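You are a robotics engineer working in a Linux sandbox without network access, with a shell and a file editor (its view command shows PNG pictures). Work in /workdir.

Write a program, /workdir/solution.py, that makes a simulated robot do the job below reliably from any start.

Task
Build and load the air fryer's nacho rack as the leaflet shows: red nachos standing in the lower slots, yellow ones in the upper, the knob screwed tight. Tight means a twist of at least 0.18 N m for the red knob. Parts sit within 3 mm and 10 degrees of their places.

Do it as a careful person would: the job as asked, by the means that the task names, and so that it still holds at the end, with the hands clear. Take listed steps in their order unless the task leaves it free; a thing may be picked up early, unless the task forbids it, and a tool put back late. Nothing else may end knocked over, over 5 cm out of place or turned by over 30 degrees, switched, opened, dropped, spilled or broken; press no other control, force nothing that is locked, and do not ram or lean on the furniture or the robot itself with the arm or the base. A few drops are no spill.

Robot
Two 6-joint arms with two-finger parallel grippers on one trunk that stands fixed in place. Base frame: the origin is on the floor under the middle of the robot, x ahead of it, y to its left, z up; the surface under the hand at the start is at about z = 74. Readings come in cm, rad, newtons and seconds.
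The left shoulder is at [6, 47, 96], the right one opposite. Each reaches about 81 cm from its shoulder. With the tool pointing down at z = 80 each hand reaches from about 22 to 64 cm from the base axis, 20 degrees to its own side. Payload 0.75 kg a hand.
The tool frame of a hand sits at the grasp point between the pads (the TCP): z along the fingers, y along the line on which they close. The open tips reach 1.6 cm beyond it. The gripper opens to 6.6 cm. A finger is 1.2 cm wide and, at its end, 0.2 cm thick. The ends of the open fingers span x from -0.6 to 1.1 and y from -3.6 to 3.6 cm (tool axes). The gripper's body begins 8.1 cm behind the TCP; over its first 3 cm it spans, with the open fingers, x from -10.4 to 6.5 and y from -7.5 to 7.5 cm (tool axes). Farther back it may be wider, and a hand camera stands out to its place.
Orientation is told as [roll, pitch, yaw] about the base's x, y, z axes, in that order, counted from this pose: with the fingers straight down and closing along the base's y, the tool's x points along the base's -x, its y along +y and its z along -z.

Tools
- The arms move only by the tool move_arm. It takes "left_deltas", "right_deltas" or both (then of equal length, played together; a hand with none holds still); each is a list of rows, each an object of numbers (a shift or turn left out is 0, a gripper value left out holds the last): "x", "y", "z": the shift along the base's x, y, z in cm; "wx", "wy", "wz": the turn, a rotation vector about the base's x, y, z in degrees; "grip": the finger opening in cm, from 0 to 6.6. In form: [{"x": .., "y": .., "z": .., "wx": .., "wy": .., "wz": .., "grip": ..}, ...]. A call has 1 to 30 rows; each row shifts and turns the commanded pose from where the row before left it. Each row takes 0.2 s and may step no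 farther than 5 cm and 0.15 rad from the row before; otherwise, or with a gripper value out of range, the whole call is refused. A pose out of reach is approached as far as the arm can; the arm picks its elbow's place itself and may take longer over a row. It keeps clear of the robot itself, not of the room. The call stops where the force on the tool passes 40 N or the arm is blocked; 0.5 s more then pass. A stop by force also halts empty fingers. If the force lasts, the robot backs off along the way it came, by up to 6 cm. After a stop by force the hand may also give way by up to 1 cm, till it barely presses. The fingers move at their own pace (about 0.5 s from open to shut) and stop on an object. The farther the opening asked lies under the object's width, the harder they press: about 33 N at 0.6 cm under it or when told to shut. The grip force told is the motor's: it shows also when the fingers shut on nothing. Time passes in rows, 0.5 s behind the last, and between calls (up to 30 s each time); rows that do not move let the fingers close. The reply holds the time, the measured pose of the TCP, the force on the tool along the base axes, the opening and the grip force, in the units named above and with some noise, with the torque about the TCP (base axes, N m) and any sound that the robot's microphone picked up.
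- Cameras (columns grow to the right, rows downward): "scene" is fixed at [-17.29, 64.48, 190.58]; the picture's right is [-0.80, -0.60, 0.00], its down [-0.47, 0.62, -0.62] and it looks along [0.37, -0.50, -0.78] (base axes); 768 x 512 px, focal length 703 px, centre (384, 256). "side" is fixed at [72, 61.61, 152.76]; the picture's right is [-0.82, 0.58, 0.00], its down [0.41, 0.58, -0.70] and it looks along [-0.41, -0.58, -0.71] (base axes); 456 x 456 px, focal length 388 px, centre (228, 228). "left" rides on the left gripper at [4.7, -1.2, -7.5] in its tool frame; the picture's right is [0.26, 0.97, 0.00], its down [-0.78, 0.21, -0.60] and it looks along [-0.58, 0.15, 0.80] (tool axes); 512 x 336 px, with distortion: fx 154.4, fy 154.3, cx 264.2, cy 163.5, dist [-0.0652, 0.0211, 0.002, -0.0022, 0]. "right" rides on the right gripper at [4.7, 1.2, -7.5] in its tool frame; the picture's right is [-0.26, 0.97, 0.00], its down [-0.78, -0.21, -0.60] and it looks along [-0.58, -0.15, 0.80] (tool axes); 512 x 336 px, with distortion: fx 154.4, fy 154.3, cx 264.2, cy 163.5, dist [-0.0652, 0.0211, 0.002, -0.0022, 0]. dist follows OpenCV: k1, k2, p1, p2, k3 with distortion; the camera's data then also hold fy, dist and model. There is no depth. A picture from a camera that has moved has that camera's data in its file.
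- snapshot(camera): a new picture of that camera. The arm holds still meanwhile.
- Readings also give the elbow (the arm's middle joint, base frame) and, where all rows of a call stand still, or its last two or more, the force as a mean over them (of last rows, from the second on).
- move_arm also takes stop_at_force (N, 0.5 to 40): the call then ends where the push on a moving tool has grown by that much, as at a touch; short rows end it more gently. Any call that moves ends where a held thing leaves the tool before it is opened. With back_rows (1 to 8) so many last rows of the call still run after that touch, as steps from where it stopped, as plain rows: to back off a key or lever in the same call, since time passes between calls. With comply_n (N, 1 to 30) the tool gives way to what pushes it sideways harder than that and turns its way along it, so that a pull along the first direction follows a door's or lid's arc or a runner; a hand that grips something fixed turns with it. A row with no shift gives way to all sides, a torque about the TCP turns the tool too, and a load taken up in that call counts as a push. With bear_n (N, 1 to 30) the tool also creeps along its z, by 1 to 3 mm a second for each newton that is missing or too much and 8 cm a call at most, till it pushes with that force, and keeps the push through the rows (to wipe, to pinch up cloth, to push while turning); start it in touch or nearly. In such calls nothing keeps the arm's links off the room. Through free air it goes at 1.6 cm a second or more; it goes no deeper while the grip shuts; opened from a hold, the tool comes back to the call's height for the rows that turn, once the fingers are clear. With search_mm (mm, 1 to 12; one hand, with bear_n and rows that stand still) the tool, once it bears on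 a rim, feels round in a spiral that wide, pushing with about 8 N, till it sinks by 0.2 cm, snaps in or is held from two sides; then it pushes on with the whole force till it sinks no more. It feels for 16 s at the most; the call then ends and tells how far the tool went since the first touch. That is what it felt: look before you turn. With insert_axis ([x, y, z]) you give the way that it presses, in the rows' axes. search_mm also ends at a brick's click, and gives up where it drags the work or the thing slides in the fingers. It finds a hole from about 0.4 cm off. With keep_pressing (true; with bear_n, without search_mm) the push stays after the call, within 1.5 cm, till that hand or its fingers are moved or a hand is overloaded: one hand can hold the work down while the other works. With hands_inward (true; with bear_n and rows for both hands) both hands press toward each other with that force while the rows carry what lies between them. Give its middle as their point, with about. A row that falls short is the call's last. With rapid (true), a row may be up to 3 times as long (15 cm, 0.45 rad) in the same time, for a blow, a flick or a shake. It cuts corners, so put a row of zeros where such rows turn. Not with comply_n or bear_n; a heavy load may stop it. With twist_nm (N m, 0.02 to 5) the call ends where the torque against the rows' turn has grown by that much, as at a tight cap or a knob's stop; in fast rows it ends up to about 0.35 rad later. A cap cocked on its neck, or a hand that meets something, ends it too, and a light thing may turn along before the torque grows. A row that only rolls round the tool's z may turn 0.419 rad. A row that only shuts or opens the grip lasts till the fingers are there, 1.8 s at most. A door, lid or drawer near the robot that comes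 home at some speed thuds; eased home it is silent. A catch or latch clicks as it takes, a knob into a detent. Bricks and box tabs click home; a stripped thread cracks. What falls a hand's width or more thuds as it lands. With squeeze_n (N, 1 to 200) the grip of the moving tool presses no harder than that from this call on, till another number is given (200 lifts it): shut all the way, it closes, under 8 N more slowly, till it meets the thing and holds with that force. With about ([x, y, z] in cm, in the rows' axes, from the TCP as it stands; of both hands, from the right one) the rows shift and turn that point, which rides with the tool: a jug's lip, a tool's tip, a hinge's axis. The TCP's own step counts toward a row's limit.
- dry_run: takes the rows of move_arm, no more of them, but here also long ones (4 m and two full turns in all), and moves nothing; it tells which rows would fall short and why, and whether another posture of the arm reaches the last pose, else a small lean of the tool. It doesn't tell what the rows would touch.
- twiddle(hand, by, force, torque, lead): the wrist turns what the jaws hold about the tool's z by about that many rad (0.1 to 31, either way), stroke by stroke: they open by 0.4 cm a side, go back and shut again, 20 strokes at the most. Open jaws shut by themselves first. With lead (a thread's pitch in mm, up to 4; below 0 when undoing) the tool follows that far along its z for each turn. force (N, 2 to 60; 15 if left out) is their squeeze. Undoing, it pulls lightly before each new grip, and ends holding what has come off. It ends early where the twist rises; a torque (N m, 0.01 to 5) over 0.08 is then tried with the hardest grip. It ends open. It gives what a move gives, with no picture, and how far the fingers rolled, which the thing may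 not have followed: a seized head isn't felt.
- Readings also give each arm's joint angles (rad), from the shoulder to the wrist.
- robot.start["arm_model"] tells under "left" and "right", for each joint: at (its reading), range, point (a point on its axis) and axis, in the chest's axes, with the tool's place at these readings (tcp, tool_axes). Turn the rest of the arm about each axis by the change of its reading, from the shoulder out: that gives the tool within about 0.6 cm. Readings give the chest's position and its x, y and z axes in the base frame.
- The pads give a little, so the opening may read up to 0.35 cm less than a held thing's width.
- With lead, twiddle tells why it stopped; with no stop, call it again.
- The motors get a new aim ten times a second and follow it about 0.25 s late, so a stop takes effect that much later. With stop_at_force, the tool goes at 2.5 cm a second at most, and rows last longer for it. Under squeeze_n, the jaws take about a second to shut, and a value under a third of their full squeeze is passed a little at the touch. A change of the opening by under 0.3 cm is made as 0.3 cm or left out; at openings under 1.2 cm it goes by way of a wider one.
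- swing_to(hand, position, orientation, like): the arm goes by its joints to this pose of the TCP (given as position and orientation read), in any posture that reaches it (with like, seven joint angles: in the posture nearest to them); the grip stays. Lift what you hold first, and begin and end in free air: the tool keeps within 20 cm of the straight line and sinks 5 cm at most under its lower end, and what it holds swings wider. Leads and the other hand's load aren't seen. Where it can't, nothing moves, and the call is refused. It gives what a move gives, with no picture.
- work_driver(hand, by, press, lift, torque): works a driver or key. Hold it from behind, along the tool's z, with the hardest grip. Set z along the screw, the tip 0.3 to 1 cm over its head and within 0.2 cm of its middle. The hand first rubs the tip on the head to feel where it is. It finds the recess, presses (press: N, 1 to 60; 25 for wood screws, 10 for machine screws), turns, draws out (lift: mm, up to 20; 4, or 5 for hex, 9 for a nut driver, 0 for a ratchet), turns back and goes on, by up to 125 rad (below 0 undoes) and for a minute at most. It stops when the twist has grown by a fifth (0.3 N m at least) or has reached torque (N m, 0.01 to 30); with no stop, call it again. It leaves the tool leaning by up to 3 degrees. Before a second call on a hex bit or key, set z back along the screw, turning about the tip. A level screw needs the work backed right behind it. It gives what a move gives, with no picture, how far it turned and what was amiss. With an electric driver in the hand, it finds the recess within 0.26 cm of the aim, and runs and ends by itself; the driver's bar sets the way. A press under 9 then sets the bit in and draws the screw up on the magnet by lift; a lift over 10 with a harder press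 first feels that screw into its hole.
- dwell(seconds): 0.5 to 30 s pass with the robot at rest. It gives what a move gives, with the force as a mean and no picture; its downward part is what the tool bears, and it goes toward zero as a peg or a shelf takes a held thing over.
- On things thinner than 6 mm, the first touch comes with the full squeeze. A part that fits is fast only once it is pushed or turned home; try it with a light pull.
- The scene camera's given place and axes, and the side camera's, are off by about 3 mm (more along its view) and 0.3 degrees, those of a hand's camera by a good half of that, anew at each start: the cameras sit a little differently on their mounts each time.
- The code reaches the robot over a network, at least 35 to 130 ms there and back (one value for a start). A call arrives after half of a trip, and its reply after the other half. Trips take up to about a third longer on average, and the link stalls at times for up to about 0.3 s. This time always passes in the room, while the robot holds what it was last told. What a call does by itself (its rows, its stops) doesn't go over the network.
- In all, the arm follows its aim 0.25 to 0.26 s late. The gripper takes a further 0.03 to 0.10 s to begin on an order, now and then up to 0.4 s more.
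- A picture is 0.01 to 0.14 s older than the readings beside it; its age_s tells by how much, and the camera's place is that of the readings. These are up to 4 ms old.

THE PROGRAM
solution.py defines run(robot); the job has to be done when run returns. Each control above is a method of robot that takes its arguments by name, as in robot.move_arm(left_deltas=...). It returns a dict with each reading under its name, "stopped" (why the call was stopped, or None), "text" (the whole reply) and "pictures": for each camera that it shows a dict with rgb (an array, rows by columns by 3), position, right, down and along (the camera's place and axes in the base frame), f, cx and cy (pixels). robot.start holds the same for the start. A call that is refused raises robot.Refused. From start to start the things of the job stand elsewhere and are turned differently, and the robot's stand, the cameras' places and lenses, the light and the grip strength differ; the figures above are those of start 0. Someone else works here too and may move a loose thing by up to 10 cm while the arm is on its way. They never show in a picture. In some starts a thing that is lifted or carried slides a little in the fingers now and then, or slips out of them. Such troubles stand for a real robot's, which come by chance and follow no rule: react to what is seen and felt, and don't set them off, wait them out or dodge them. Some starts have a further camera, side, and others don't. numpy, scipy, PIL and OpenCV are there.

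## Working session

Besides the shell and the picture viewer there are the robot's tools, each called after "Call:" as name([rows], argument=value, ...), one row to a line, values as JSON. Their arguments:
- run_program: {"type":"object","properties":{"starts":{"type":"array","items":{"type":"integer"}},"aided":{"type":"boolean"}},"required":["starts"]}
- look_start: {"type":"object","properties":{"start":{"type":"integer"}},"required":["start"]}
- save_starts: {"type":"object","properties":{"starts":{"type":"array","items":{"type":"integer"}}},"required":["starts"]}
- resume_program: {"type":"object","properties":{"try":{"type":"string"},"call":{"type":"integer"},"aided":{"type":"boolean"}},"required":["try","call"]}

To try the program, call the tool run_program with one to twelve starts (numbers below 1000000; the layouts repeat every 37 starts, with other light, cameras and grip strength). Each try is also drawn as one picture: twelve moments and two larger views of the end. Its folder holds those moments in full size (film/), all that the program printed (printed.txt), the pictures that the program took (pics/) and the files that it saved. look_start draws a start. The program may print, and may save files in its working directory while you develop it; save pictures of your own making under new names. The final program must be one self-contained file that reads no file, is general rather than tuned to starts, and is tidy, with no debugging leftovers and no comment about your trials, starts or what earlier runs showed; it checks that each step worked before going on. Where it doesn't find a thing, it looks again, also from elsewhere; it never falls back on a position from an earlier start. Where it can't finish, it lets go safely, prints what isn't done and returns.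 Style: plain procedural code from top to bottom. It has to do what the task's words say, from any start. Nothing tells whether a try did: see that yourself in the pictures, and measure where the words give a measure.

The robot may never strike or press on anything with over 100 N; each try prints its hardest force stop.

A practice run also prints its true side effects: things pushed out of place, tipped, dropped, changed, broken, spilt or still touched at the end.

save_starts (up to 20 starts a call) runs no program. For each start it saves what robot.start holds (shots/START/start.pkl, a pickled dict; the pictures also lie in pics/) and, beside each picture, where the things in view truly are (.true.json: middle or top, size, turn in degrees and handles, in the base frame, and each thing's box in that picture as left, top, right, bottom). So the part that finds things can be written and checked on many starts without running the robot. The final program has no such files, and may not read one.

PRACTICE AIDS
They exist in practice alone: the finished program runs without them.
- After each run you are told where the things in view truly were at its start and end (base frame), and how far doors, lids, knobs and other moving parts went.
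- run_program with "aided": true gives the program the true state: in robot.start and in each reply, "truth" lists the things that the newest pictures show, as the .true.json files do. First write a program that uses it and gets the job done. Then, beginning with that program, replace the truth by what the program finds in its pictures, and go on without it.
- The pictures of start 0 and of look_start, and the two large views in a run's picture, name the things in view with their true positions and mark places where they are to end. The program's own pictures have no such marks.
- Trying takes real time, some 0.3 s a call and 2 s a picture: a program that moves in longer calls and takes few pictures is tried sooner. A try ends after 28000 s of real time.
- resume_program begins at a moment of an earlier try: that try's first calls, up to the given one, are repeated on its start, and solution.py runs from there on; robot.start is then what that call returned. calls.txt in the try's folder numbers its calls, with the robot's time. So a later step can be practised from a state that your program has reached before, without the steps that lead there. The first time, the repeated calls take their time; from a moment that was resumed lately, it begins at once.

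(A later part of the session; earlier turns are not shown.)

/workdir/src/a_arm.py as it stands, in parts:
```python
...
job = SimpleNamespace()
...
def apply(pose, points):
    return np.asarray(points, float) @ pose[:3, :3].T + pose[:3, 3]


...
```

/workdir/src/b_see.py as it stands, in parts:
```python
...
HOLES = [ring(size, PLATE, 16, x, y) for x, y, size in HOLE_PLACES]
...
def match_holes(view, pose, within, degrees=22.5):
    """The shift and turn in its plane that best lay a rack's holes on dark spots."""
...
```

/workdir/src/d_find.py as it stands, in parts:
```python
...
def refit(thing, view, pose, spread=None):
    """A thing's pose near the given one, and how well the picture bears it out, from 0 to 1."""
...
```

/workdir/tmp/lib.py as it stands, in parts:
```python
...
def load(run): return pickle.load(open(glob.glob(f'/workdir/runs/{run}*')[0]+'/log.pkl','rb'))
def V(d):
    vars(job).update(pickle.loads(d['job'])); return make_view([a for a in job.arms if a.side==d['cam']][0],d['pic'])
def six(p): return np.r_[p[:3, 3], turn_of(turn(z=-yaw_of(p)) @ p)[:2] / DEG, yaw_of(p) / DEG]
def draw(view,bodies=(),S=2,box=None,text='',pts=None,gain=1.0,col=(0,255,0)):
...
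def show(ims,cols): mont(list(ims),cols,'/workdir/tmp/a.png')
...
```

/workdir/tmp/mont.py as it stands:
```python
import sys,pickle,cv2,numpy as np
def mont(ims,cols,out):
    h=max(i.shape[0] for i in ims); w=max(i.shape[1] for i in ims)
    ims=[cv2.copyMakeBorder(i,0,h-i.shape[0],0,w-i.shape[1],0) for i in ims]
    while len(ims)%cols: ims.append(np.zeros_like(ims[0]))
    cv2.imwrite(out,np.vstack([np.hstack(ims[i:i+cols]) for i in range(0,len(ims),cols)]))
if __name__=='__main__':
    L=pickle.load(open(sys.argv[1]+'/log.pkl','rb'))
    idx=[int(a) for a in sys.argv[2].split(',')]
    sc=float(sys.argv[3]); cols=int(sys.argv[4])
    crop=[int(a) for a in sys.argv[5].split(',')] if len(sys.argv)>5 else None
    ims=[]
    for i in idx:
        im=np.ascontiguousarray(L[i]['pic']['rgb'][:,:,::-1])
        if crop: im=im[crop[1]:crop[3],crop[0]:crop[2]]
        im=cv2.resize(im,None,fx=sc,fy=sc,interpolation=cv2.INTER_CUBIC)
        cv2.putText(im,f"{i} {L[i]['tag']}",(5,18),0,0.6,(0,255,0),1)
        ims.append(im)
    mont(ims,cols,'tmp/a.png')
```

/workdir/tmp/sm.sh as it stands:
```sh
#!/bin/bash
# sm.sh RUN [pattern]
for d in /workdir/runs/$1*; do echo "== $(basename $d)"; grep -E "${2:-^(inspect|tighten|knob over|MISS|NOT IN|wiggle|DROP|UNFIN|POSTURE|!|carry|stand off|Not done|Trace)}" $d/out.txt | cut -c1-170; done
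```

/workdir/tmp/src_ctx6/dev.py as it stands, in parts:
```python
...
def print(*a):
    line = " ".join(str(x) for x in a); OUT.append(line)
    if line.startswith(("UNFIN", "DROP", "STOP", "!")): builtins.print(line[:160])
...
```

Call:
run_program(starts=[0,5,9,10,16,3], aided=true)

```text
start 0: the program ran to its end; ended at 1577 s after 1191 calls; force stops 0; side effects: none; picture: runs/038_start0/film.png
truly, at the start (base frame, cm): black drip pan middle [47.0, -3.0, 79.1], turned -90.0 degrees; round slotted rack middle [45.4, 17.8, 75.0], turned -90.0 degrees; round slotted rack middle [46.2, -24.8, 75.0], turned 82.0 degrees; black riser middle [29.5, -22.1, 75.8], turned -97.0 degrees; red chilli nacho middle [28.4, 35.7, 77.5], turned -88.0 degrees; red chilli nacho middle [34.6, 35.9, 77.5], turned -88.0 degrees; red chilli nacho middle [37.7, 36.0, 77.5], turned -88.0 degrees; red chilli nacho middle [47.0, 36.4, 77.5], turned -88.0 degrees; red chilli nacho middle [40.3, -40.7, 77.5], turned -92.0 degrees; red chilli nacho middle [49.6, -40.9, 77.5], turned -92.0 degrees; red chilli nacho middle [52.7, -41.0, 77.5], turned -92.0 degrees; red chilli nacho middle [58.9, -41.2, 77.5], turned -92.0 degrees; yellow corn nacho middle [31.5, 35.8, 77.5], turned -88.0 degrees; yellow corn nacho middle [40.8, 36.2, 77.5], turned -88.0 degrees; yellow corn nacho middle [43.9, 36.3, 77.5], turned -88.0 degrees; yellow corn nacho middle [50.1, 36.5, 77.5], turned -88.0 degrees
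truly, at the end (base frame, cm): black drip pan middle [34.1, -1.7, 79.1], turned -122.0 degrees; round slotted rack middle [34.1, -1.8, 81.8], turned -123.0 degrees; round slotted rack middle [34.1, -1.7, 76.1], turned 140.0 degrees; black riser middle [34.1, -1.8, 79.0], turned -100.0 degrees; red chilli nacho middle [33.6, 3.5, 77.7], turned -84.0 degrees; red chilli nacho middle [30.0, 1.6, 77.7], turned -40.0 degrees; red chilli nacho middle [37.4, 2.2, 77.7], turned -130.0 degrees; red chilli nacho middle [39.5, -1.6, 77.7], turned 5.0 degrees; red chilli nacho middle [30.9, -6.1, 77.7], turned -130.0 degrees; red chilli nacho middle [29.0, -2.2, 77.7], turned -175.0 degrees; red chilli nacho middle [34.5, -6.9, 77.7], turned -85.0 degrees; red chilli nacho middle [38.2, -5.1, 77.7], turned 140.0 degrees; yellow corn nacho middle [33.1, 3.4, 83.4], turned -78.0 degrees; yellow corn nacho middle [29.6, 1.2, 83.4], turned -33.0 degrees; yellow corn nacho middle [37.0, 2.6, 83.4], turned -124.0 degrees; yellow corn nacho middle [29.0, -2.9, 83.4], turned 14.0 degrees
STOPPED 874 stopped in row 16 (right hand): the torque grew by the amount asked; the commanded pose is now the measured one 0.9082788697201044

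start 5: the program ran to its end; ended at 1551 s after 1227 calls; force stops 0; side effects: none; picture: runs/038_start5/film.png
truly, at the start (base frame, cm): black drip pan middle [47.0, 2.0, 79.1], turned -90.0 degrees; round slotted rack middle [38.0, 24.4, 75.0], turned -84.0 degrees; round slotted rack middle [36.1, -17.1, 75.0], turned -82.0 degrees; black riser middle [55.6, 17.7, 75.8], turned -95.0 degrees; red chilli nacho middle [35.0, 43.4, 77.5], turned -98.0 degrees; red chilli nacho middle [41.1, 42.5, 77.5], turned -98.0 degrees; red chilli nacho middle [44.2, 42.1, 77.5], turned -98.0 degrees; red chilli nacho middle [53.4, 40.7, 77.5], turned -98.0 degrees; red chilli nacho middle [38.4, -33.2, 77.5], turned -95.0 degrees; red chilli nacho middle [47.7, -34.1, 77.5], turned -95.0 degrees; red chilli nacho middle [50.8, -34.4, 77.5], turned -95.0 degrees; red chilli nacho middle [56.9, -35.0, 77.5], turned -95.0 degrees; yellow corn nacho middle [38.0, 43.0, 77.5], turned -98.0 degrees; yellow corn nacho middle [47.2, 41.6, 77.5], turned -98.0 degrees; yellow corn nacho middle [50.3, 41.2, 77.5], turned -98.0 degrees; yellow corn nacho middle [56.4, 40.3, 77.5], turned -98.0 degrees
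truly, at the end (base frame, cm): black drip pan middle [34.2, 2.1, 79.1], turned -61.0 degrees; round slotted rack middle [34.2, 2.1, 76.1], turned -151.0 degrees; round slotted rack middle [34.2, 2.1, 81.8], turned -61.0 degrees; black riser middle [34.2, 2.1, 79.0], turned -129.0 degrees; red chilli nacho middle [31.6, 6.7, 77.7], turned 119.0 degrees; red chilli nacho middle [38.9, 4.7, 77.7], turned 29.0 degrees; red chilli nacho middle [39.2, 0.7, 77.7], turned 164.0 degrees; red chilli nacho middle [35.3, 7.1, 77.7], turned 74.0 degrees; red chilli nacho middle [32.8, -3.0, 77.7], turned -107.0 degrees; red chilli nacho middle [29.8, -0.7, 77.7], turned -151.0 degrees; red chilli nacho middle [36.8, -2.5, 77.7], turned -60.0 degrees; red chilli nacho middle [29.1, 3.2, 77.7], turned 164.0 degrees; yellow corn nacho middle [39.2, 0.6, 83.4], turned 164.0 degrees; yellow corn nacho middle [38.9, 4.7, 83.4], turned 30.0 degrees; yellow corn nacho middle [31.6, 6.8, 83.4], turned 119.0 degrees; yellow corn nacho middle [35.6, 7.2, 83.4], turned 74.0 degrees
STOPPED 80 stopped in row 7 (left hand): the held thing left the tool; the commanded pose is now the measured one 1.1347898270611707
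DROPPED 80 1.08 [40.63  2.71 82.83]
STOPPED 94 stopped in row 10 (left hand): the held thing left the tool; the commanded pose is now the measured one 1.2410764390823923
DROPPED 94 1.08 [35.    2.67 82.84]
STOPPED 907 stopped in row 15 (left hand): the torque grew by the amount asked; the commanded pose is now the measured one 0.995516793321941

start 9: the program ran to its end; ended at 1580 s after 1233 calls; force stops 0; side effects: none; picture: runs/038_start9/film.png
truly, at the start (base frame, cm): black drip pan middle [52.0, 2.0, 79.1], turned -90.0 degrees; round slotted rack middle [41.9, 22.8, 75.0], turned -83.0 degrees; round slotted rack middle [45.7, -19.4, 75.0], turned -72.0 degrees; black riser middle [60.4, 16.8, 75.8], turned -33.0 degrees; red chilli nacho middle [42.9, 39.9, 77.5], turned -85.0 degrees; red chilli nacho middle [49.1, 40.4, 77.5], turned -85.0 degrees; red chilli nacho middle [52.2, 40.7, 77.5], turned -85.0 degrees; red chilli nacho middle [61.4, 41.4, 77.5], turned -85.0 degrees; red chilli nacho middle [38.3, -36.4, 77.5], turned -92.0 degrees; red chilli nacho middle [47.6, -36.6, 77.5], turned -92.0 degrees; red chilli nacho middle [50.7, -36.7, 77.5], turned -92.0 degrees; red chilli nacho middle [56.9, -36.9, 77.5], turned -92.0 degrees; yellow corn nacho middle [46.0, 40.2, 77.5], turned -85.0 degrees; yellow corn nacho middle [55.3, 40.9, 77.5], turned -85.0 degrees; yellow corn nacho middle [58.4, 41.2, 77.5], turned -85.0 degrees; yellow corn nacho middle [64.5, 41.7, 77.5], turned -85.0 degrees
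truly, at the end (base frame, cm): black drip pan middle [36.9, 0.8, 79.1], turned -44.0 degrees; round slotted rack middle [36.9, 0.7, 76.1], turned -135.0 degrees; round slotted rack middle [36.9, 0.8, 81.8], turned -45.0 degrees; black riser middle [36.8, 0.7, 79.0], turned -61.0 degrees; red chilli nacho middle [33.3, 4.3, 77.7], turned -45.0 degrees; red chilli nacho middle [36.6, 6.0, 77.7], turned -90.0 degrees; red chilli nacho middle [40.6, 4.5, 77.7], turned -134.0 degrees; red chilli nacho middle [42.2, 0.8, 77.7], turned 0.0 degrees; red chilli nacho middle [33.1, -3.1, 77.7], turned -135.0 degrees; red chilli nacho middle [36.9, -4.5, 77.7], turned -89.0 degrees; red chilli nacho middle [31.4, 0.4, 77.7], turned -180.0 degrees; red chilli nacho middle [40.5, -2.9, 77.7], turned -45.0 degrees; yellow corn nacho middle [33.1, 4.6, 83.4], turned -45.0 degrees; yellow corn nacho middle [37.0, 6.2, 83.4], turned -90.0 degrees; yellow corn nacho middle [40.8, 4.5, 83.4], turned -135.0 degrees; yellow corn nacho middle [42.3, 0.8, 83.4], turned 0.0 degrees
STOPPED 860 stopped in row 15 (left hand): the torque grew by the amount asked; the commanded pose is now the measured one 0.7201799577408072

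start 10: the program ran to its end; ended at 775 s after 596 calls; force stops 0; side effects: none; picture: runs/038_start10/film.png
truly, at the start (base frame, cm): black drip pan middle [52.0, 2.0, 79.1], turned -90.0 degrees; round slotted rack middle [41.9, 22.6, 75.0], turned -75.0 degrees; round slotted rack middle [41.6, -18.1, 75.0], turned -5.0 degrees; black riser middle [32.6, 5.9, 75.8], turned 74.0 degrees; red chilli nacho middle [43.9, 42.6, 77.5], turned -100.0 degrees; red chilli nacho middle [50.0, 41.5, 77.5], turned -100.0 degrees; red chilli nacho middle [53.1, 41.0, 77.5], turned -100.0 degrees; red chilli nacho middle [62.2, 39.4, 77.5], turned -100.0 degrees; red chilli nacho middle [38.7, -33.0, 77.5], turned -97.0 degrees; red chilli nacho middle [47.9, -34.2, 77.5], turned -97.0 degrees; red chilli nacho middle [51.0, -34.6, 77.5], turned -97.0 degrees; red chilli nacho middle [57.1, -35.4, 77.5], turned -97.0 degrees; yellow corn nacho middle [46.9, 42.0, 77.5], turned -100.0 degrees; yellow corn nacho middle [56.1, 40.4, 77.5], turned -100.0 degrees; yellow corn nacho middle [59.2, 39.9, 77.5], turned -100.0 degrees; yellow corn nacho middle [65.3, 38.8, 77.5], turned -100.0 degrees
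truly, at the end (base frame, cm): black drip pan middle [37.8, -2.2, 79.1], turned -53.0 degrees; round slotted rack middle [41.9, 22.6, 75.0], turned -75.0 degrees; round slotted rack middle [37.8, -2.2, 76.1], turned 35.0 degrees; black riser middle [37.8, -2.2, 79.0], turned 80.0 degrees; red chilli nacho middle [36.9, -7.3, 77.7], turned 79.0 degrees; red chilli nacho middle [32.5, -1.2, 77.7], turned 170.0 degrees; red chilli nacho middle [38.6, 3.1, 77.7], turned 80.0 degrees; red chilli nacho middle [34.8, 2.2, 77.7], turned 125.0 degrees; red chilli nacho middle [33.5, -5.2, 77.7], turned -145.0 degrees; red chilli nacho middle [43.4, -5.1, 75.5], turned -59.0 degrees; red chilli nacho middle [42.8, -3.1, 77.7], turned 170.0 degrees; red chilli nacho middle [42.2, 0.9, 77.7], turned -145.0 degrees; yellow corn nacho middle [43.5, 42.6, 77.5], turned -100.0 degrees; yellow corn nacho middle [52.7, 40.9, 77.5], turned -100.0 degrees; yellow corn nacho middle [56.1, 40.3, 77.5], turned -100.0 degrees; yellow corn nacho middle [61.8, 39.3, 77.5], turned -100.0 degrees
STOPPED 99 stopped in row 11 (left hand): the held thing left the tool; the commanded pose is now the measured one 1.1967437606104243
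DROPPED 99 1.07 [39.99  1.01 82.9 ]
STOPPED 150 stopped in row 5 (right hand): the held thing left the tool; the commanded pose is now the measured one 1.3529739125565192
DROPPED 150 2.35 [ 41.47 -17.3   86.66]
UNFINISHED a red nacho is missing 595

start 16: the program ran to its end; ended at 1720 s after 1291 calls; force stops 0; side effects: none; picture: runs/038_start16/film.png
truly, at the start (base frame, cm): black drip pan middle [62.0, 7.0, 79.1], turned -90.0 degrees; round slotted rack middle [53.3, 28.4, 75.0], turned -91.0 degrees; round slotted rack middle [53.2, -13.0, 75.0], turned -85.0 degrees; black riser middle [49.5, 2.2, 75.8], turned 97.0 degrees; red chilli nacho middle [53.8, 47.3, 77.5], turned -102.0 degrees; red chilli nacho middle [59.9, 46.0, 77.5], turned -102.0 degrees; red chilli nacho middle [62.9, 45.3, 77.5], turned -102.0 degrees; red chilli nacho middle [72.0, 43.3, 77.5], turned -102.0 degrees; red chilli nacho middle [49.8, -31.1, 77.5], turned -83.0 degrees; red chilli nacho middle [59.1, -30.0, 77.5], turned -83.0 degrees; red chilli nacho middle [62.2, -29.6, 77.5], turned -83.0 degrees; red chilli nacho middle [68.3, -28.9, 77.5], turned -83.0 degrees; yellow corn nacho middle [56.8, 46.7, 77.5], turned -102.0 degrees; yellow corn nacho middle [65.9, 44.6, 77.5], turned -102.0 degrees; yellow corn nacho middle [68.9, 44.0, 77.5], turned -102.0 degrees; yellow corn nacho middle [75.0, 42.6, 77.5], turned -102.0 degrees
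truly, at the end (base frame, cm): black drip pan middle [43.7, 6.0, 79.1], turned -147.0 degrees; round slotted rack middle [43.6, 5.9, 76.1], turned -148.0 degrees; round slotted rack middle [43.7, 6.0, 81.8], turned -58.0 degrees; black riser middle [43.7, 6.0, 79.0], turned 99.0 degrees; red chilli nacho middle [44.9, 11.2, 77.7], turned 77.0 degrees; red chilli nacho middle [48.1, 8.5, 77.7], turned -148.0 degrees; red chilli nacho middle [46.6, 1.8, 77.7], turned 122.0 degrees; red chilli nacho middle [48.5, 4.9, 77.7], turned 167.0 degrees; red chilli nacho middle [41.0, 10.2, 77.7], turned -58.0 degrees; red chilli nacho middle [42.5, 0.6, 77.7], turned -103.0 degrees; red chilli nacho middle [38.8, 7.1, 77.7], turned -13.0 degrees; red chilli nacho middle [39.4, 3.2, 77.7], turned -148.0 degrees; yellow corn nacho middle [44.8, 11.3, 83.4], turned 77.0 degrees; yellow corn nacho middle [48.1, 8.8, 83.4], turned -149.0 degrees; yellow corn nacho middle [46.4, 1.5, 83.4], turned 122.0 degrees; yellow corn nacho middle [48.6, 4.8, 83.4], turned 167.0 degrees
STOPPED 99 stopped in row 13 (left hand): the held thing left the tool; the commanded pose is now the measured one 1.4073983892199822
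DROPPED 99 0.96 [47.79  7.81 83.28]
STOPPED 983 stopped in row 16 (left hand): the torque grew by the amount asked; the commanded pose is now the measured one 0.7664143465892752
UNFINISHED a yellow nacho is missing 1290

start 3: the program ran to its end; ended at 663 s after 514 calls; force stops 0; side effects: none; picture: runs/038_start3/film.png
truly, at the start (base frame, cm): black drip pan middle [44.0, 0.7, 79.1], turned -90.0 degrees; round slotted rack middle [59.2, 21.0, 75.0], turned 100.0 degrees; round slotted rack middle [50.8, -19.1, 75.0], turned 85.0 degrees; black riser middle [30.7, -4.2, 75.8], turned -123.0 degrees; red chilli nacho middle [43.9, 36.4, 77.5], turned -91.0 degrees; red chilli nacho middle [50.1, 36.3, 77.5], turned -91.0 degrees; red chilli nacho middle [53.2, 36.2, 77.5], turned -91.0 degrees; red chilli nacho middle [62.5, 36.1, 77.5], turned -91.0 degrees; red chilli nacho middle [42.6, -34.0, 77.5], turned -92.0 degrees; red chilli nacho middle [51.9, -34.3, 77.5], turned -92.0 degrees; red chilli nacho middle [55.0, -34.4, 77.5], turned -92.0 degrees; red chilli nacho middle [61.1, -34.6, 77.5], turned -92.0 degrees; yellow corn nacho middle [47.0, 36.3, 77.5], turned -91.0 degrees; yellow corn nacho middle [56.3, 36.2, 77.5], turned -91.0 degrees; yellow corn nacho middle [59.4, 36.2, 77.5], turned -91.0 degrees; yellow corn nacho middle [65.6, 36.1, 77.5], turned -91.0 degrees
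truly, at the end (base frame, cm): black drip pan middle [37.6, -1.3, 79.1], turned -85.0 degrees; round slotted rack middle [59.2, 21.0, 75.0], turned 100.0 degrees; round slotted rack middle [37.6, -1.2, 76.1], turned 99.0 degrees; black riser middle [37.6, -1.2, 79.0], turned -113.0 degrees; red chilli nacho middle [33.2, 1.6, 77.7], turned -36.0 degrees; red chilli nacho middle [36.5, 4.0, 77.7], turned -81.0 degrees; red chilli nacho middle [32.4, -2.3, 77.7], turned 9.0 degrees; red chilli nacho middle [40.4, 3.0, 77.7], turned -126.0 degrees; red chilli nacho middle [34.8, -5.6, 77.7], turned -126.0 degrees; red chilli nacho middle [38.4, -6.3, 77.7], turned -81.0 degrees; red chilli nacho middle [41.9, -4.3, 77.7], turned -36.0 degrees; red chilli nacho middle [43.0, -0.4, 77.7], turned -172.0 degrees; yellow corn nacho middle [42.8, 36.3, 77.5], turned -91.0 degrees; yellow corn nacho middle [52.1, 36.2, 77.5], turned -91.0 degrees; yellow corn nacho middle [55.2, 36.1, 77.5], turned -91.0 degrees; yellow corn nacho middle [61.4, 36.0, 77.5], turned -91.0 degrees
UNFINISHED a red nacho is missing 513
```

```bash
cd /workdir/tmp
./sm.sh 038 '^(inspect|centred|MISS|NOT IN|SLID|DROP|UNFIN|POSTURE|!|Trace)'
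```

```text
== 038_start0
inspect 400 3 [0.2  0.02 0.32 0.13 0.22 0.08 0.12 0.07] [-0.2, 0.01, -0.29, -0.15, -0.29, -0.11, -0.07, 0.01] [-121.0, -90.0, 154.0]
inspect 489 3 [0.09 0.05 0.04 0.15 0.21 0.07 0.06 0.1 ] [-0.11, -0.01, 0.03, -0.14, -0.19, -0.14, -0.08, 0.09] [-121.0, -90.0, 157.0]
inspect 526 3 [0.1  0.03 0.07 0.14 0.12 0.09 0.08 0.14] [-0.11, -0.01, -0.01, -0.14, 0.09, -0.14, -0.08, 0.09] [-121.0, -90.0, 157.0]
centred -1.0 -7.29 [-121.0, -90.0, 142.0]
centred -1.0 None [-121.0, -90.0, 142.0]
centred -1.0 None [-121.0, -90.0, 141.0]
centred -1.0 None [-121.0, -90.0, 141.0]
centred -1.0 -0.41 [-121.0, -122.0, 141.0]
SLID 988 0.54
inspect 1113 3 [0.11 0.29 0.05 0.01 0.11 0.13 0.12 0.14] [None, None, 0.05, -0.0, 0.11, -0.08, None, None] [-122.0, -123.0, 140.0]
inspect 1151 3 [0.1  0.23 0.01 0.04 0.06 0.14 0.16 0.14] [None, None, 0.05, -0.0, 0.11, -0.08, None, None] [-122.0, -123.0, 140.0]
inspect 1190 3 [0.09 0.16 0.04 0.02 0.09 0.08 0.09 0.15] [None, None, -0.03, -0.0, 0.11, -0.08, None, None] [-122.0, -123.0, 140.0]
== 038_start10
DROPPED 99 1.07 [39.99  1.01 82.9 ]
DROPPED 150 2.35 [ 41.47 -17.3   86.66]
NOT IN 503 1.16
SLID 513 1.13
inspect 580 3 [0.04 0.07 0.04 0.11 0.07 0.14 0.   0.22] [0.08, 0.06, 0.03, 0.09, -0.06, -0.12, None, -0.22] [-53.0, -75.0, 35.0]
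UNFINISHED a red nacho is missing 595
== 038_start16
DROPPED 99 0.96 [47.79  7.81 83.28]
inspect 548 3 [0.15 0.17 0.05 0.1  0.07 0.04 0.15 0.12] [-0.24, -0.18, -0.04, 0.13, 0.0, 0.02, -0.11, 0.13] [-137.0, -141.0, -85.0]
centred -1.0 -7.23 [-137.0, -145.0, -85.0]
centred -1.0 -7.21 [-137.0, -145.0, -85.0]
centred -1.0 0.42 [-137.0, -137.0, -85.0]
centred -1.0 -3.89 [-141.0, -141.0, -55.0]
centred -1.0 -0.46 [-141.0, -141.0, -51.0]
inspect 1276 3 [0.08 0.14 0.16 0.37 0.   0.   0.05 0.21] [-0.08, 0.11, None, None, None, None, -0.05, -0.26] [-147.0, -148.0, -58.0]
UNFINISHED a yellow nacho is missing 1290
== 038_start3
NOT IN 409 1.87
SLID 420 0.61
inspect 461 3 [0.27 0.15 0.07 0.04 0.09 0.05 0.13 0.05] [-0.16, -0.11, 0.02, -0.04, 0.02, -0.11, -0.16, -0.04] [-86.0, 100.0, 95.0]
inspect 498 3 [0.06 0.22  inf 0.   0.05 0.07 0.19 0.05] [0.16, -0.25, 0.02, -0.08, 0.02, -0.08, -0.14, 0.0] [-85.0, 100.0, 99.0]
UNFINISHED a red nacho is missing 513
== 038_start5
DROPPED 80 1.08 [40.63  2.71 82.83]
DROPPED 94 1.08 [35.    2.67 82.84]
NOT IN 268 1.16
inspect 460 3 [0.04 0.16 0.12 0.22 0.12 0.18 0.1  0.06] [0.03, -0.1, 0.03, 0.19, 0.08, -0.12, -0.06, -0.02] [-57.0, -145.0, -82.0]
inspect 497 3 [0.04 0.15 0.13 0.01 0.12 0.17 0.1  0.09] [0.06, -0.14, 0.06, -0.04, 0.06, -0.14, -0.08, -0.05] [-57.0, -144.0, -82.0]
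centred -1.0 -6.64 [-57.0, -154.0, -82.0]
centred -1.0 -7.16 [-57.0, -154.0, -82.0]
centred -1.0 -7.27 [-57.0, -154.0, -82.0]
centred -1.0 1.42 [-57.0, -146.0, -82.0]
centred -1.0 -7.22 [-58.0, -147.0, -66.0]
centred -1.0 0.98 [-58.0, -147.0, -57.0]
SLID 975 0.53
inspect 1163 3 [0.07 0.2  0.1  0.1  0.23 0.05 0.05 0.1 ] [0.07, 0.18, 0.07, None, None, None, None, -0.08] [-61.0, -151.0, -61.0]
inspect 1226 3 [0.09 0.09 0.09 0.08 0.09 0.06 0.04 0.1 ] [0.07, -0.01, 0.07, None, None, None, None, -0.08] [-61.0, -151.0, -61.0]
== 038_start9
SLID 377 0.57
inspect 485 3 [0.14 0.07 0.06 0.07 0.2  0.08 0.04 0.08] [-0.18, 0.11, 0.09, 0.02, -0.18, 0.12, 0.03, -0.08] [-46.0, -141.0, -72.0]
inspect 521 3 [0.14 0.05 0.06 0.06 0.11 0.06 0.05 0.06] [-0.18, 0.12, 0.03, 0.02, -0.1, 0.13, 0.04, -0.07] [-46.0, -141.0, -72.0]
centred -1.0 0.11 [-46.0, -137.0, -72.0]
centred -1.0 -3.69 [-46.0, -136.0, -48.0]
centred -1.0 -1.01 [-46.0, -136.0, -47.0]
NOT IN 1076 1.23
inspect 1127 3 [0.17 0.09 0.08 0.28 0.12 0.23 0.06 0.16] [0.08, 0.1, 0.07, None, None, None, None, -0.2] [-44.0, -135.0, -46.0]
inspect 1195 3 [0.17 0.09 0.09 0.05 0.11 0.08 0.09 0.21] [0.08, 0.1, 0.07, None, None, None, None, -0.2] [-44.0, -135.0, -45.0]
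inspect 1232 3 [0.16 0.09 0.08 0.04 0.11 0.07 0.13 0.07] [0.08, 0.1, 0.07, None, None, None, None, 0.1] [-44.0, -135.0, -45.0]
```

```bash
cd /workdir/runs; grep -nE "^(  swing|  tier|centred)" 038_start5/out.txt | head -64 | cut -c1-90 | cut -d: -f2 | paste - - | column -t -s$'\t'; echo; grep -n -A45 "^nacho 4[89][0-9]" 038_start10/out.txt | cut -c1-110 | head -50
```

```text
bash: column: command not found
```

```bash
cd /workdir/runs; grep -E "^(  swing|  tier|centred)" 038_start5/out.txt | head -52 | cut -c1-60 | paste - - ; echo; awk '/^nacho 4[7-9][0-9]/,/^SLID/' 038_start10/out.txt | cut -c1-110 | tail -34
```

```text
  swing 0.39 [-4.7  5.7  4.4]	  swing 0.34 [-3.1  4.   4. ]
  swing 0.29 [ 0.  -2.   3.1]	  swing 0.35 [-6.4  8.1  2.7]
  swing 0.26 [-5.8  7.6  2.2]	  swing 0.1 [-8.2  5.4  2.5]
  tier 7.66 [-57.0, -155.0, -82.0]	  tier 7.47 [-57.0, -154.0, -82.0]
  tier 7.53 [-57.0, -154.0, -82.0]	  tier 7.52 [-57.0, -154.0, -82.0]
centred -1.0 -6.64 [-57.0, -154.0, -82.0]	  swing 0.31 [ 0.2 -1.4  4.1]
  swing 0.38 [-0.4 -1.7  3.5]	  swing 0.12 [-2.8  1.2  4.1]
  swing 0.04 [-3.4 -1.5  3.8]	  tier 7.66 [-57.0, -155.0, -82.0]
  tier 7.61 [-57.0, -155.0, -82.0]	  tier 7.37 [-57.0, -154.0, -82.0]
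centred -1.0 -7.16 [-57.0, -154.0, -82.0]	  swing 0.33 [ 1.2 -3.5  4.3]
  swing 0.32 [-5.5  8.4  2.7]	  swing 0.09 [-3.2  1.5  3.9]
  tier 7.66 [-57.0, -154.0, -82.0]	  tier 7.63 [-57.0, -154.0, -82.0]
centred -1.0 -7.27 [-57.0, -154.0, -82.0]	  swing 0.35 [-3.6  6.6  3.2]
  swing 0.28 [-5.2  6.   4.4]	  swing 0.13 [-6.6  5.1  4.3]
  swing 0.05 [-8.5  4.5  4.9]	  tier 7.66 [-57.0, -155.0, -82.0]
  tier 7.68 [-57.0, -155.0, -82.0]	  tier 7.5 [-57.0, -154.0, -82.0]
  tier 7.34 [-57.0, -154.0, -82.0]	  tier 7.41 [-57.0, -154.0, -82.0]
  tier 7.17 [-57.0, -154.0, -82.0]	  tier 3.43 [-57.0, -150.0, -82.0]
  tier 1.58 [-57.0, -148.0, -82.0]	  tier -0.82 [-57.0, -146.0, -82.0]
centred -1.0 1.42 [-57.0, -146.0, -82.0]	  swing 0.42 [ 2.1 -4.3  4.2]
  swing 0.3 [ 0.6 -2.3  4.4]	  swing 0.41 [-3.   3.   1.4]
  swing 0.27 [-0.8 -0.5  2.6]	  swing 0.06 [-3.   1.1  3.2]
  tier 7.66 [-58.0, -147.0, -66.0]	  tier 7.52 [-58.0, -147.0, -66.0]
  tier 7.38 [-58.0, -147.0, -66.0]	centred -1.0 -7.22 [-58.0, -147.0, -66.0]
  swing 0.28 [-5.7  6.4  0.9]	  swing 0.39 [-2.7  3.1  2.4]
  swing 0.15 [-4.   3.4  1.8]	  swing 0.03 [-6.1  2.9  3.2]

  lower 482 0.5 [-0.5  0.6  7.2  0.1  0.2  0.1] [ 2.4 -0.3  5.1] 2.44
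  lower 483 0.5 [ 0.1  0.5  2.1  0.1 -0.   0.1] [2.8 0.1 4. ] 2.44
  lower 484 0.21 [-0.5 -0.1 -0.8 -0.2 -0.2 -0.5] [5.1 1.3 4.4] 2.44
  lower 485 0.5 [-1.1  0.3 22.1  0.1  0.3  0.1] [-12.   -3.7   2.7] 2.44
  lower 486 0.5 [ 1.5 -0.6 17.   0.  -0.5  0.3] [3.7 1.2 4.2] 2.44
  lower 487 0.5 [-0.9  0.5 11.2 -0.1  0.3 -0.3] [-1.6 -0.8  2.8] 2.44
  lower 488 0.5 [-0.2  0.8  6.6 -0.1  0.3  0.3] [-0.3  0.6  4.6] 2.44
  lower 489 0.5 [ 1.7  0.6  2.6  0.1 -0.4  0. ] [3.1 1.7 4. ] 2.44
  lower 490 0.2 [-1.2 -1.4 -0.3 -0.1  0.  -0.2] [3.1 1.6 3.7] 2.44
  lower 491 -0.03 [-1.2 -1.  -0.6  0.   0.  -0.1] [-12.2  -4.2   2.4] 2.44
  lower 492 -0.06 [ 1.   0.2  0.   0.1 -0.1  0.1] [-12.7  -4.2   1.6] 2.44
  took 0.14 [ 0.8  0.8  0.1  0.  -0.1  0.3]
  refit rack [37.14 -1.57 75.   -0.04 -0.13 34.78] 0.99 87
  nacho [-0.01  0.17 -0.01 -0.01  0.05 -0.  ] 0.46 13
  lower 497 0.2 [ 1.2 -1.  14.8 -0.1 -0.1  0. ] [-11.7 -14.6   0.6] 0.14
  lower 498 0.5 [-1.3  0.4  9.6 -0.1  0.4 -0.1] [1.5 0.6 3.7] 0.14
  lower 499 0.5 [ 0.7  1.3  5.6  0.2 -0.3  0.3] [3.  3.6 4.2] 0.14
  lower 500 0.2 [-0.2 -0.1  2.9  0.  -0.1  0. ] [3.7 4.7 4.3] 0.14
  lower 501 0.29 [-0.1  0.1  0.7 -0.1 -0.  -0.2] [-12.7 -14.5   1.4] 0.14
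  lower 502 0.5 [-0.4  0.7 12.3  0.2  0.2  0.4] [1.9 2.3 5.3] 0.14
  lower 503 0.5 [ 0.5  0.8 11.6  0.3 -0.2  0.1] [ 7.8  9.5 13.4] 0.14
  set [ 0.5  0.8 11.6  0.3 -0.2  0.1]
NOT IN 503 1.16
  refit rack [37.1  -1.57 75.02 -0.14 -0.29 35.5 ] 0.93 100
  nacho [ 0.02 -0.02 -0.01 -0.01  0.06 -0.  ] 0.54 15
  lower 507 0.5 [-1.3 -0.  15.2  0.2  0.4  0.3] [-11.7 -14.1   2.3] 0.14
  lower 508 0.5 [ 1.6 -0.6  9.9 -0.2 -0.4 -0. ] [-3.4 -3.1  2.1] 0.14
  lower 509 0.5 [-0.2 -0.   6.  -0.1  0.1  0.1] [1.7 1.  4. ] 0.14
  lower 510 0.5 [-0.2 -0.2  1.4  0.2 -0.1  0.1] [3.7 3.4 4.3] 0.14
  lower 511 0.14 [ 0.3  0.7 -0.8 -0.2  0.1 -0.3] [-12.3 -14.3   0.9] 0.14
  lower 512 0.5 [ 1.3  2.1 11.5  0.2 -0.2  0.1] [4.6 5.4 8.1] 0.14
  lower 513 0.2 [ 1.6  2.  11.3  0.5 -0.1  0.1] [10.2 13.1 10.2] 0.14
  set [ 1.6  2.  11.3  0.5 -0.1  0.1]
SLID 513 1.13
```

```bash
cd /workdir/tmp; cat > u6.py <<'EOF'
import pickle,glob,re,sys,numpy as np
rows=[];steps=[]
for dname in sorted(glob.glob('/workdir/runs/%s*'%sys.argv[1])):
    M={m[0]:m for m in pickle.load(open(dname+'/mov.pkl','rb'))}; cur=[]; fit=np.nan
    for l in open(dname+'/out.txt'):
        if l.startswith('  lower'):
            w=l.replace('[',' ').replace(']',' ').split(); n=int(w[1]); side=[k for k in M[n][2] if k.endswith('deltas')][0][:-7]
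            yaw=M[n][3][side+'_orientation'][2]; e=np.array(w[3:6],float); q=M[n][3][side+'_joint angles']; p=M[n][3][side+'_position']
            rel=abs(np.sin(yaw-np.arctan2(p[1]-(47 if side=='left' else -47),p[0]-6)))
            cur.append((n,float(w[2]),-e[0]*np.sin(yaw)+e[1]*np.cos(yaw),e[0]*np.cos(yaw)+e[1]*np.sin(yaw),e[2],rel))
        elif l.startswith('  nacho'): fit=float(l.replace('[',' ').split()[2]); cur=[]
        elif l.startswith('  set'):
            z=float(l.replace('[',' ').split()[3]); k=[i for i in range(1,len(cur)) if cur[i][4]>cur[i-1][4]+2]
            if k:
                c=cur[k[0]]; rows.append((c[2],cur[k[0]-1][2],cur[k[0]-1][1],c[5],z,fit,cur[-1][3]))
                if z>9: print(dname[-8:],c[0],np.round(rows[-1],2))
            for a,b in zip(cur,cur[1:]): steps.append((a[1],b[1],a[2],b[2],b[5]))
            cur=[]
R=np.array(rows); S=np.array(steps); np.set_printoptions(precision=2,suppress=True,linewidth=200)
print(len(R),'across sd at mouth',R[:,0].std(),'along sd at end',R[:,6].std()); print(np.sort(abs(R[R[:,4]<9,0]))[-16:])
for lo,hi in ((0,.5),(.5,.85),(.85,1.01)):
    m=(S[:,4]>=lo)&(S[:,4]<hi)
    for name,k in (('.5 after .5',(S[:,0]==.5)&(S[:,1]==.5)),('.5 after short',(S[:,0]<.35)&(S[:,1]==.5)),('short',(S[:,1]<.35))):
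        s=S[m&k]; print(lo,name,len(s),'sd %.2f'%s[:,3].std(),'slope on previous %.2f'%np.polyfit(s[:,2],s[:,3],1)[0])
EOF
python3 u6.py 038
cat > u5.py <<'EOF'
from lib import *
import lib; lib.VERBOSE=True
ims=[]
L=[d for d in load('038_start5') if d['tag'].startswith('push_to')]
for d in L[2:7]+L[20:21]:
    v=V(d); p0=job.tier.pose; print(d['n'],six(p0)); p,m=refit(job.tier,v,p0); q=match_holes(v,p0,.9,9); print('match',six(q)); refit(job.tier,v,q)
    ims.append(draw(v,[apply(p,h) for h in HOLES],S=1))
show(ims,3)
EOF
python3 u5.py; awk '/^  tier 7.66/,/^centred/' ../runs/038_start5/out.txt | head -14
```

```text
_start10 502 [-0.11  0.02  0.29  0.98 11.6   0.17  0.33]
_start10 512 [-2.32 -0.67  0.14  0.98 11.3  -0.02  0.58]
8_start5 268 [ 2.9   1.79 -0.15  0.45 11.6  -0.14 -0.25]
8_start9 1075 [ 0.72  2.42 -0.19  0.99 12.3   0.09 -0.84]
102 across sd at mouth 0.8050298308779897 along sd at end 0.5805704467011014
[0.91 0.91 0.91 0.97 1.   1.04 1.11 1.2  1.52 1.56 1.66 1.71 1.76 1.83 1.87 2.12]
0 .5 after .5 116 sd 0.64 slope on previous 0.08
0 .5 after short 53 sd 0.83 slope on previous -0.03
0 short 92 sd 0.74 slope on previous -0.24
0.5 .5 after .5 115 sd 0.67 slope on previous -0.34
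0.5 .5 after short 53 sd 0.77 slope on previous -0.22
0.5 short 133 sd 0.78 slope on previous -0.18
0.85 .5 after .5 108 sd 0.71 slope on previous -0.14
0.85 .5 after short 47 sd 1.00 slope on previous -0.57
0.85 short 99 sd 0.81 slope on previous 0.02
521 [ 34.65   2.93  75.25  -0.24  -0.32 -64.38]
  refit rack [ 34.65   2.91  75.28  -0.82  -0.14 -64.45] 0.58 53
match [ 34.72   3.13  75.25  -0.26  -0.31 -61.38]
  refit rack [ 34.65   2.93  75.31  -0.81  -0.13 -64.4 ] 0.58 52
523 [ 34.65   2.91  75.28  -0.82  -0.14 -64.45]
  refit rack [ 34.61   2.95  75.31  -0.93  -0.18 -64.43] 0.51 46
match [ 34.79   3.31  75.27  -0.83  -0.1  -61.45]
  refit rack [ 34.82   3.25  75.33  -1.12   0.55 -61.49] 0.36 29
525 [ 34.61   2.95  75.31  -0.93  -0.18 -64.43]
  refit rack [ 34.58   2.9   75.28  -1.6    0.02 -64.13] 0.45 37
match [ 34.95   3.28  75.3   -0.94  -0.13 -61.43]
  refit rack [ 34.59   2.91  75.29  -1.5   -0.09 -64.05] 0.46 38
544 [ 34.67   2.92  75.23  -0.35  -0.26 -71.15]
  refit rack [ 34.66   2.91  75.27  -0.33  -0.34 -64.92] 0.43 39
match [ 34.57   2.72  75.23  -0.38  -0.22 -65.15]
  refit rack [ 34.65   2.91  75.27  -0.41  -0.51 -64.89] 0.61 56
546 [ 34.65   2.91  75.27  -0.41  -0.51 -64.89]
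  refit rack [ 34.62   2.95  75.29  -0.66  -0.49 -64.84] 0.64 57
match [ 34.38   2.78  75.27  -0.41  -0.51 -64.89]
  refit rack [ 34.62   2.95  75.29  -0.68  -0.5  -64.84] 0.64 57
610 [ 34.59   2.86  75.27  -1.27  -0.09 -58.91]
  refit rack [ 34.59   2.84  75.24  -1.12  -0.05 -56.5 ] 0.89 79
match [ 34.64   3.07  75.26  -1.27  -0.06 -57.41]
  refit rack [ 34.59   2.84  75.24  -1.13  -0.05 -56.51] 0.89 79
  tier 7.66 [-57.0, -155.0, -82.0]
  refit rack [ 34.65   2.93  75.25  -0.24  -0.32 -64.38] 0.62 63
  tier 7.47 [-57.0, -154.0, -82.0]
  refit rack [ 34.65   2.91  75.28  -0.82  -0.14 -64.45] 0.58 53
  tier 7.53 [-57.0, -154.0, -82.0]
  refit rack [ 34.61   2.95  75.31  -0.93  -0.18 -64.43] 0.51 46
  tier 7.52 [-57.0, -154.0, -82.0]
  refit rack [ 34.58   2.9   75.28  -1.6    0.02 -64.13] 0.45 37
  refit rack [ 34.59   2.91  75.29  -1.5   -0.09 -64.05] 0.46 38
  refit rack [ 34.73   2.88  75.19  -0.43  -0.1  -63.56] 0.95 266
centred -1.0 -6.64 [-57.0, -154.0, -82.0]
  tier 7.66 [-57.0, -155.0, -82.0]
  refit rack [ 34.62   2.95  75.29  -0.66  -0.49 -64.84] 0.64 57
  tier 7.61 [-57.0, -155.0, -82.0]
```

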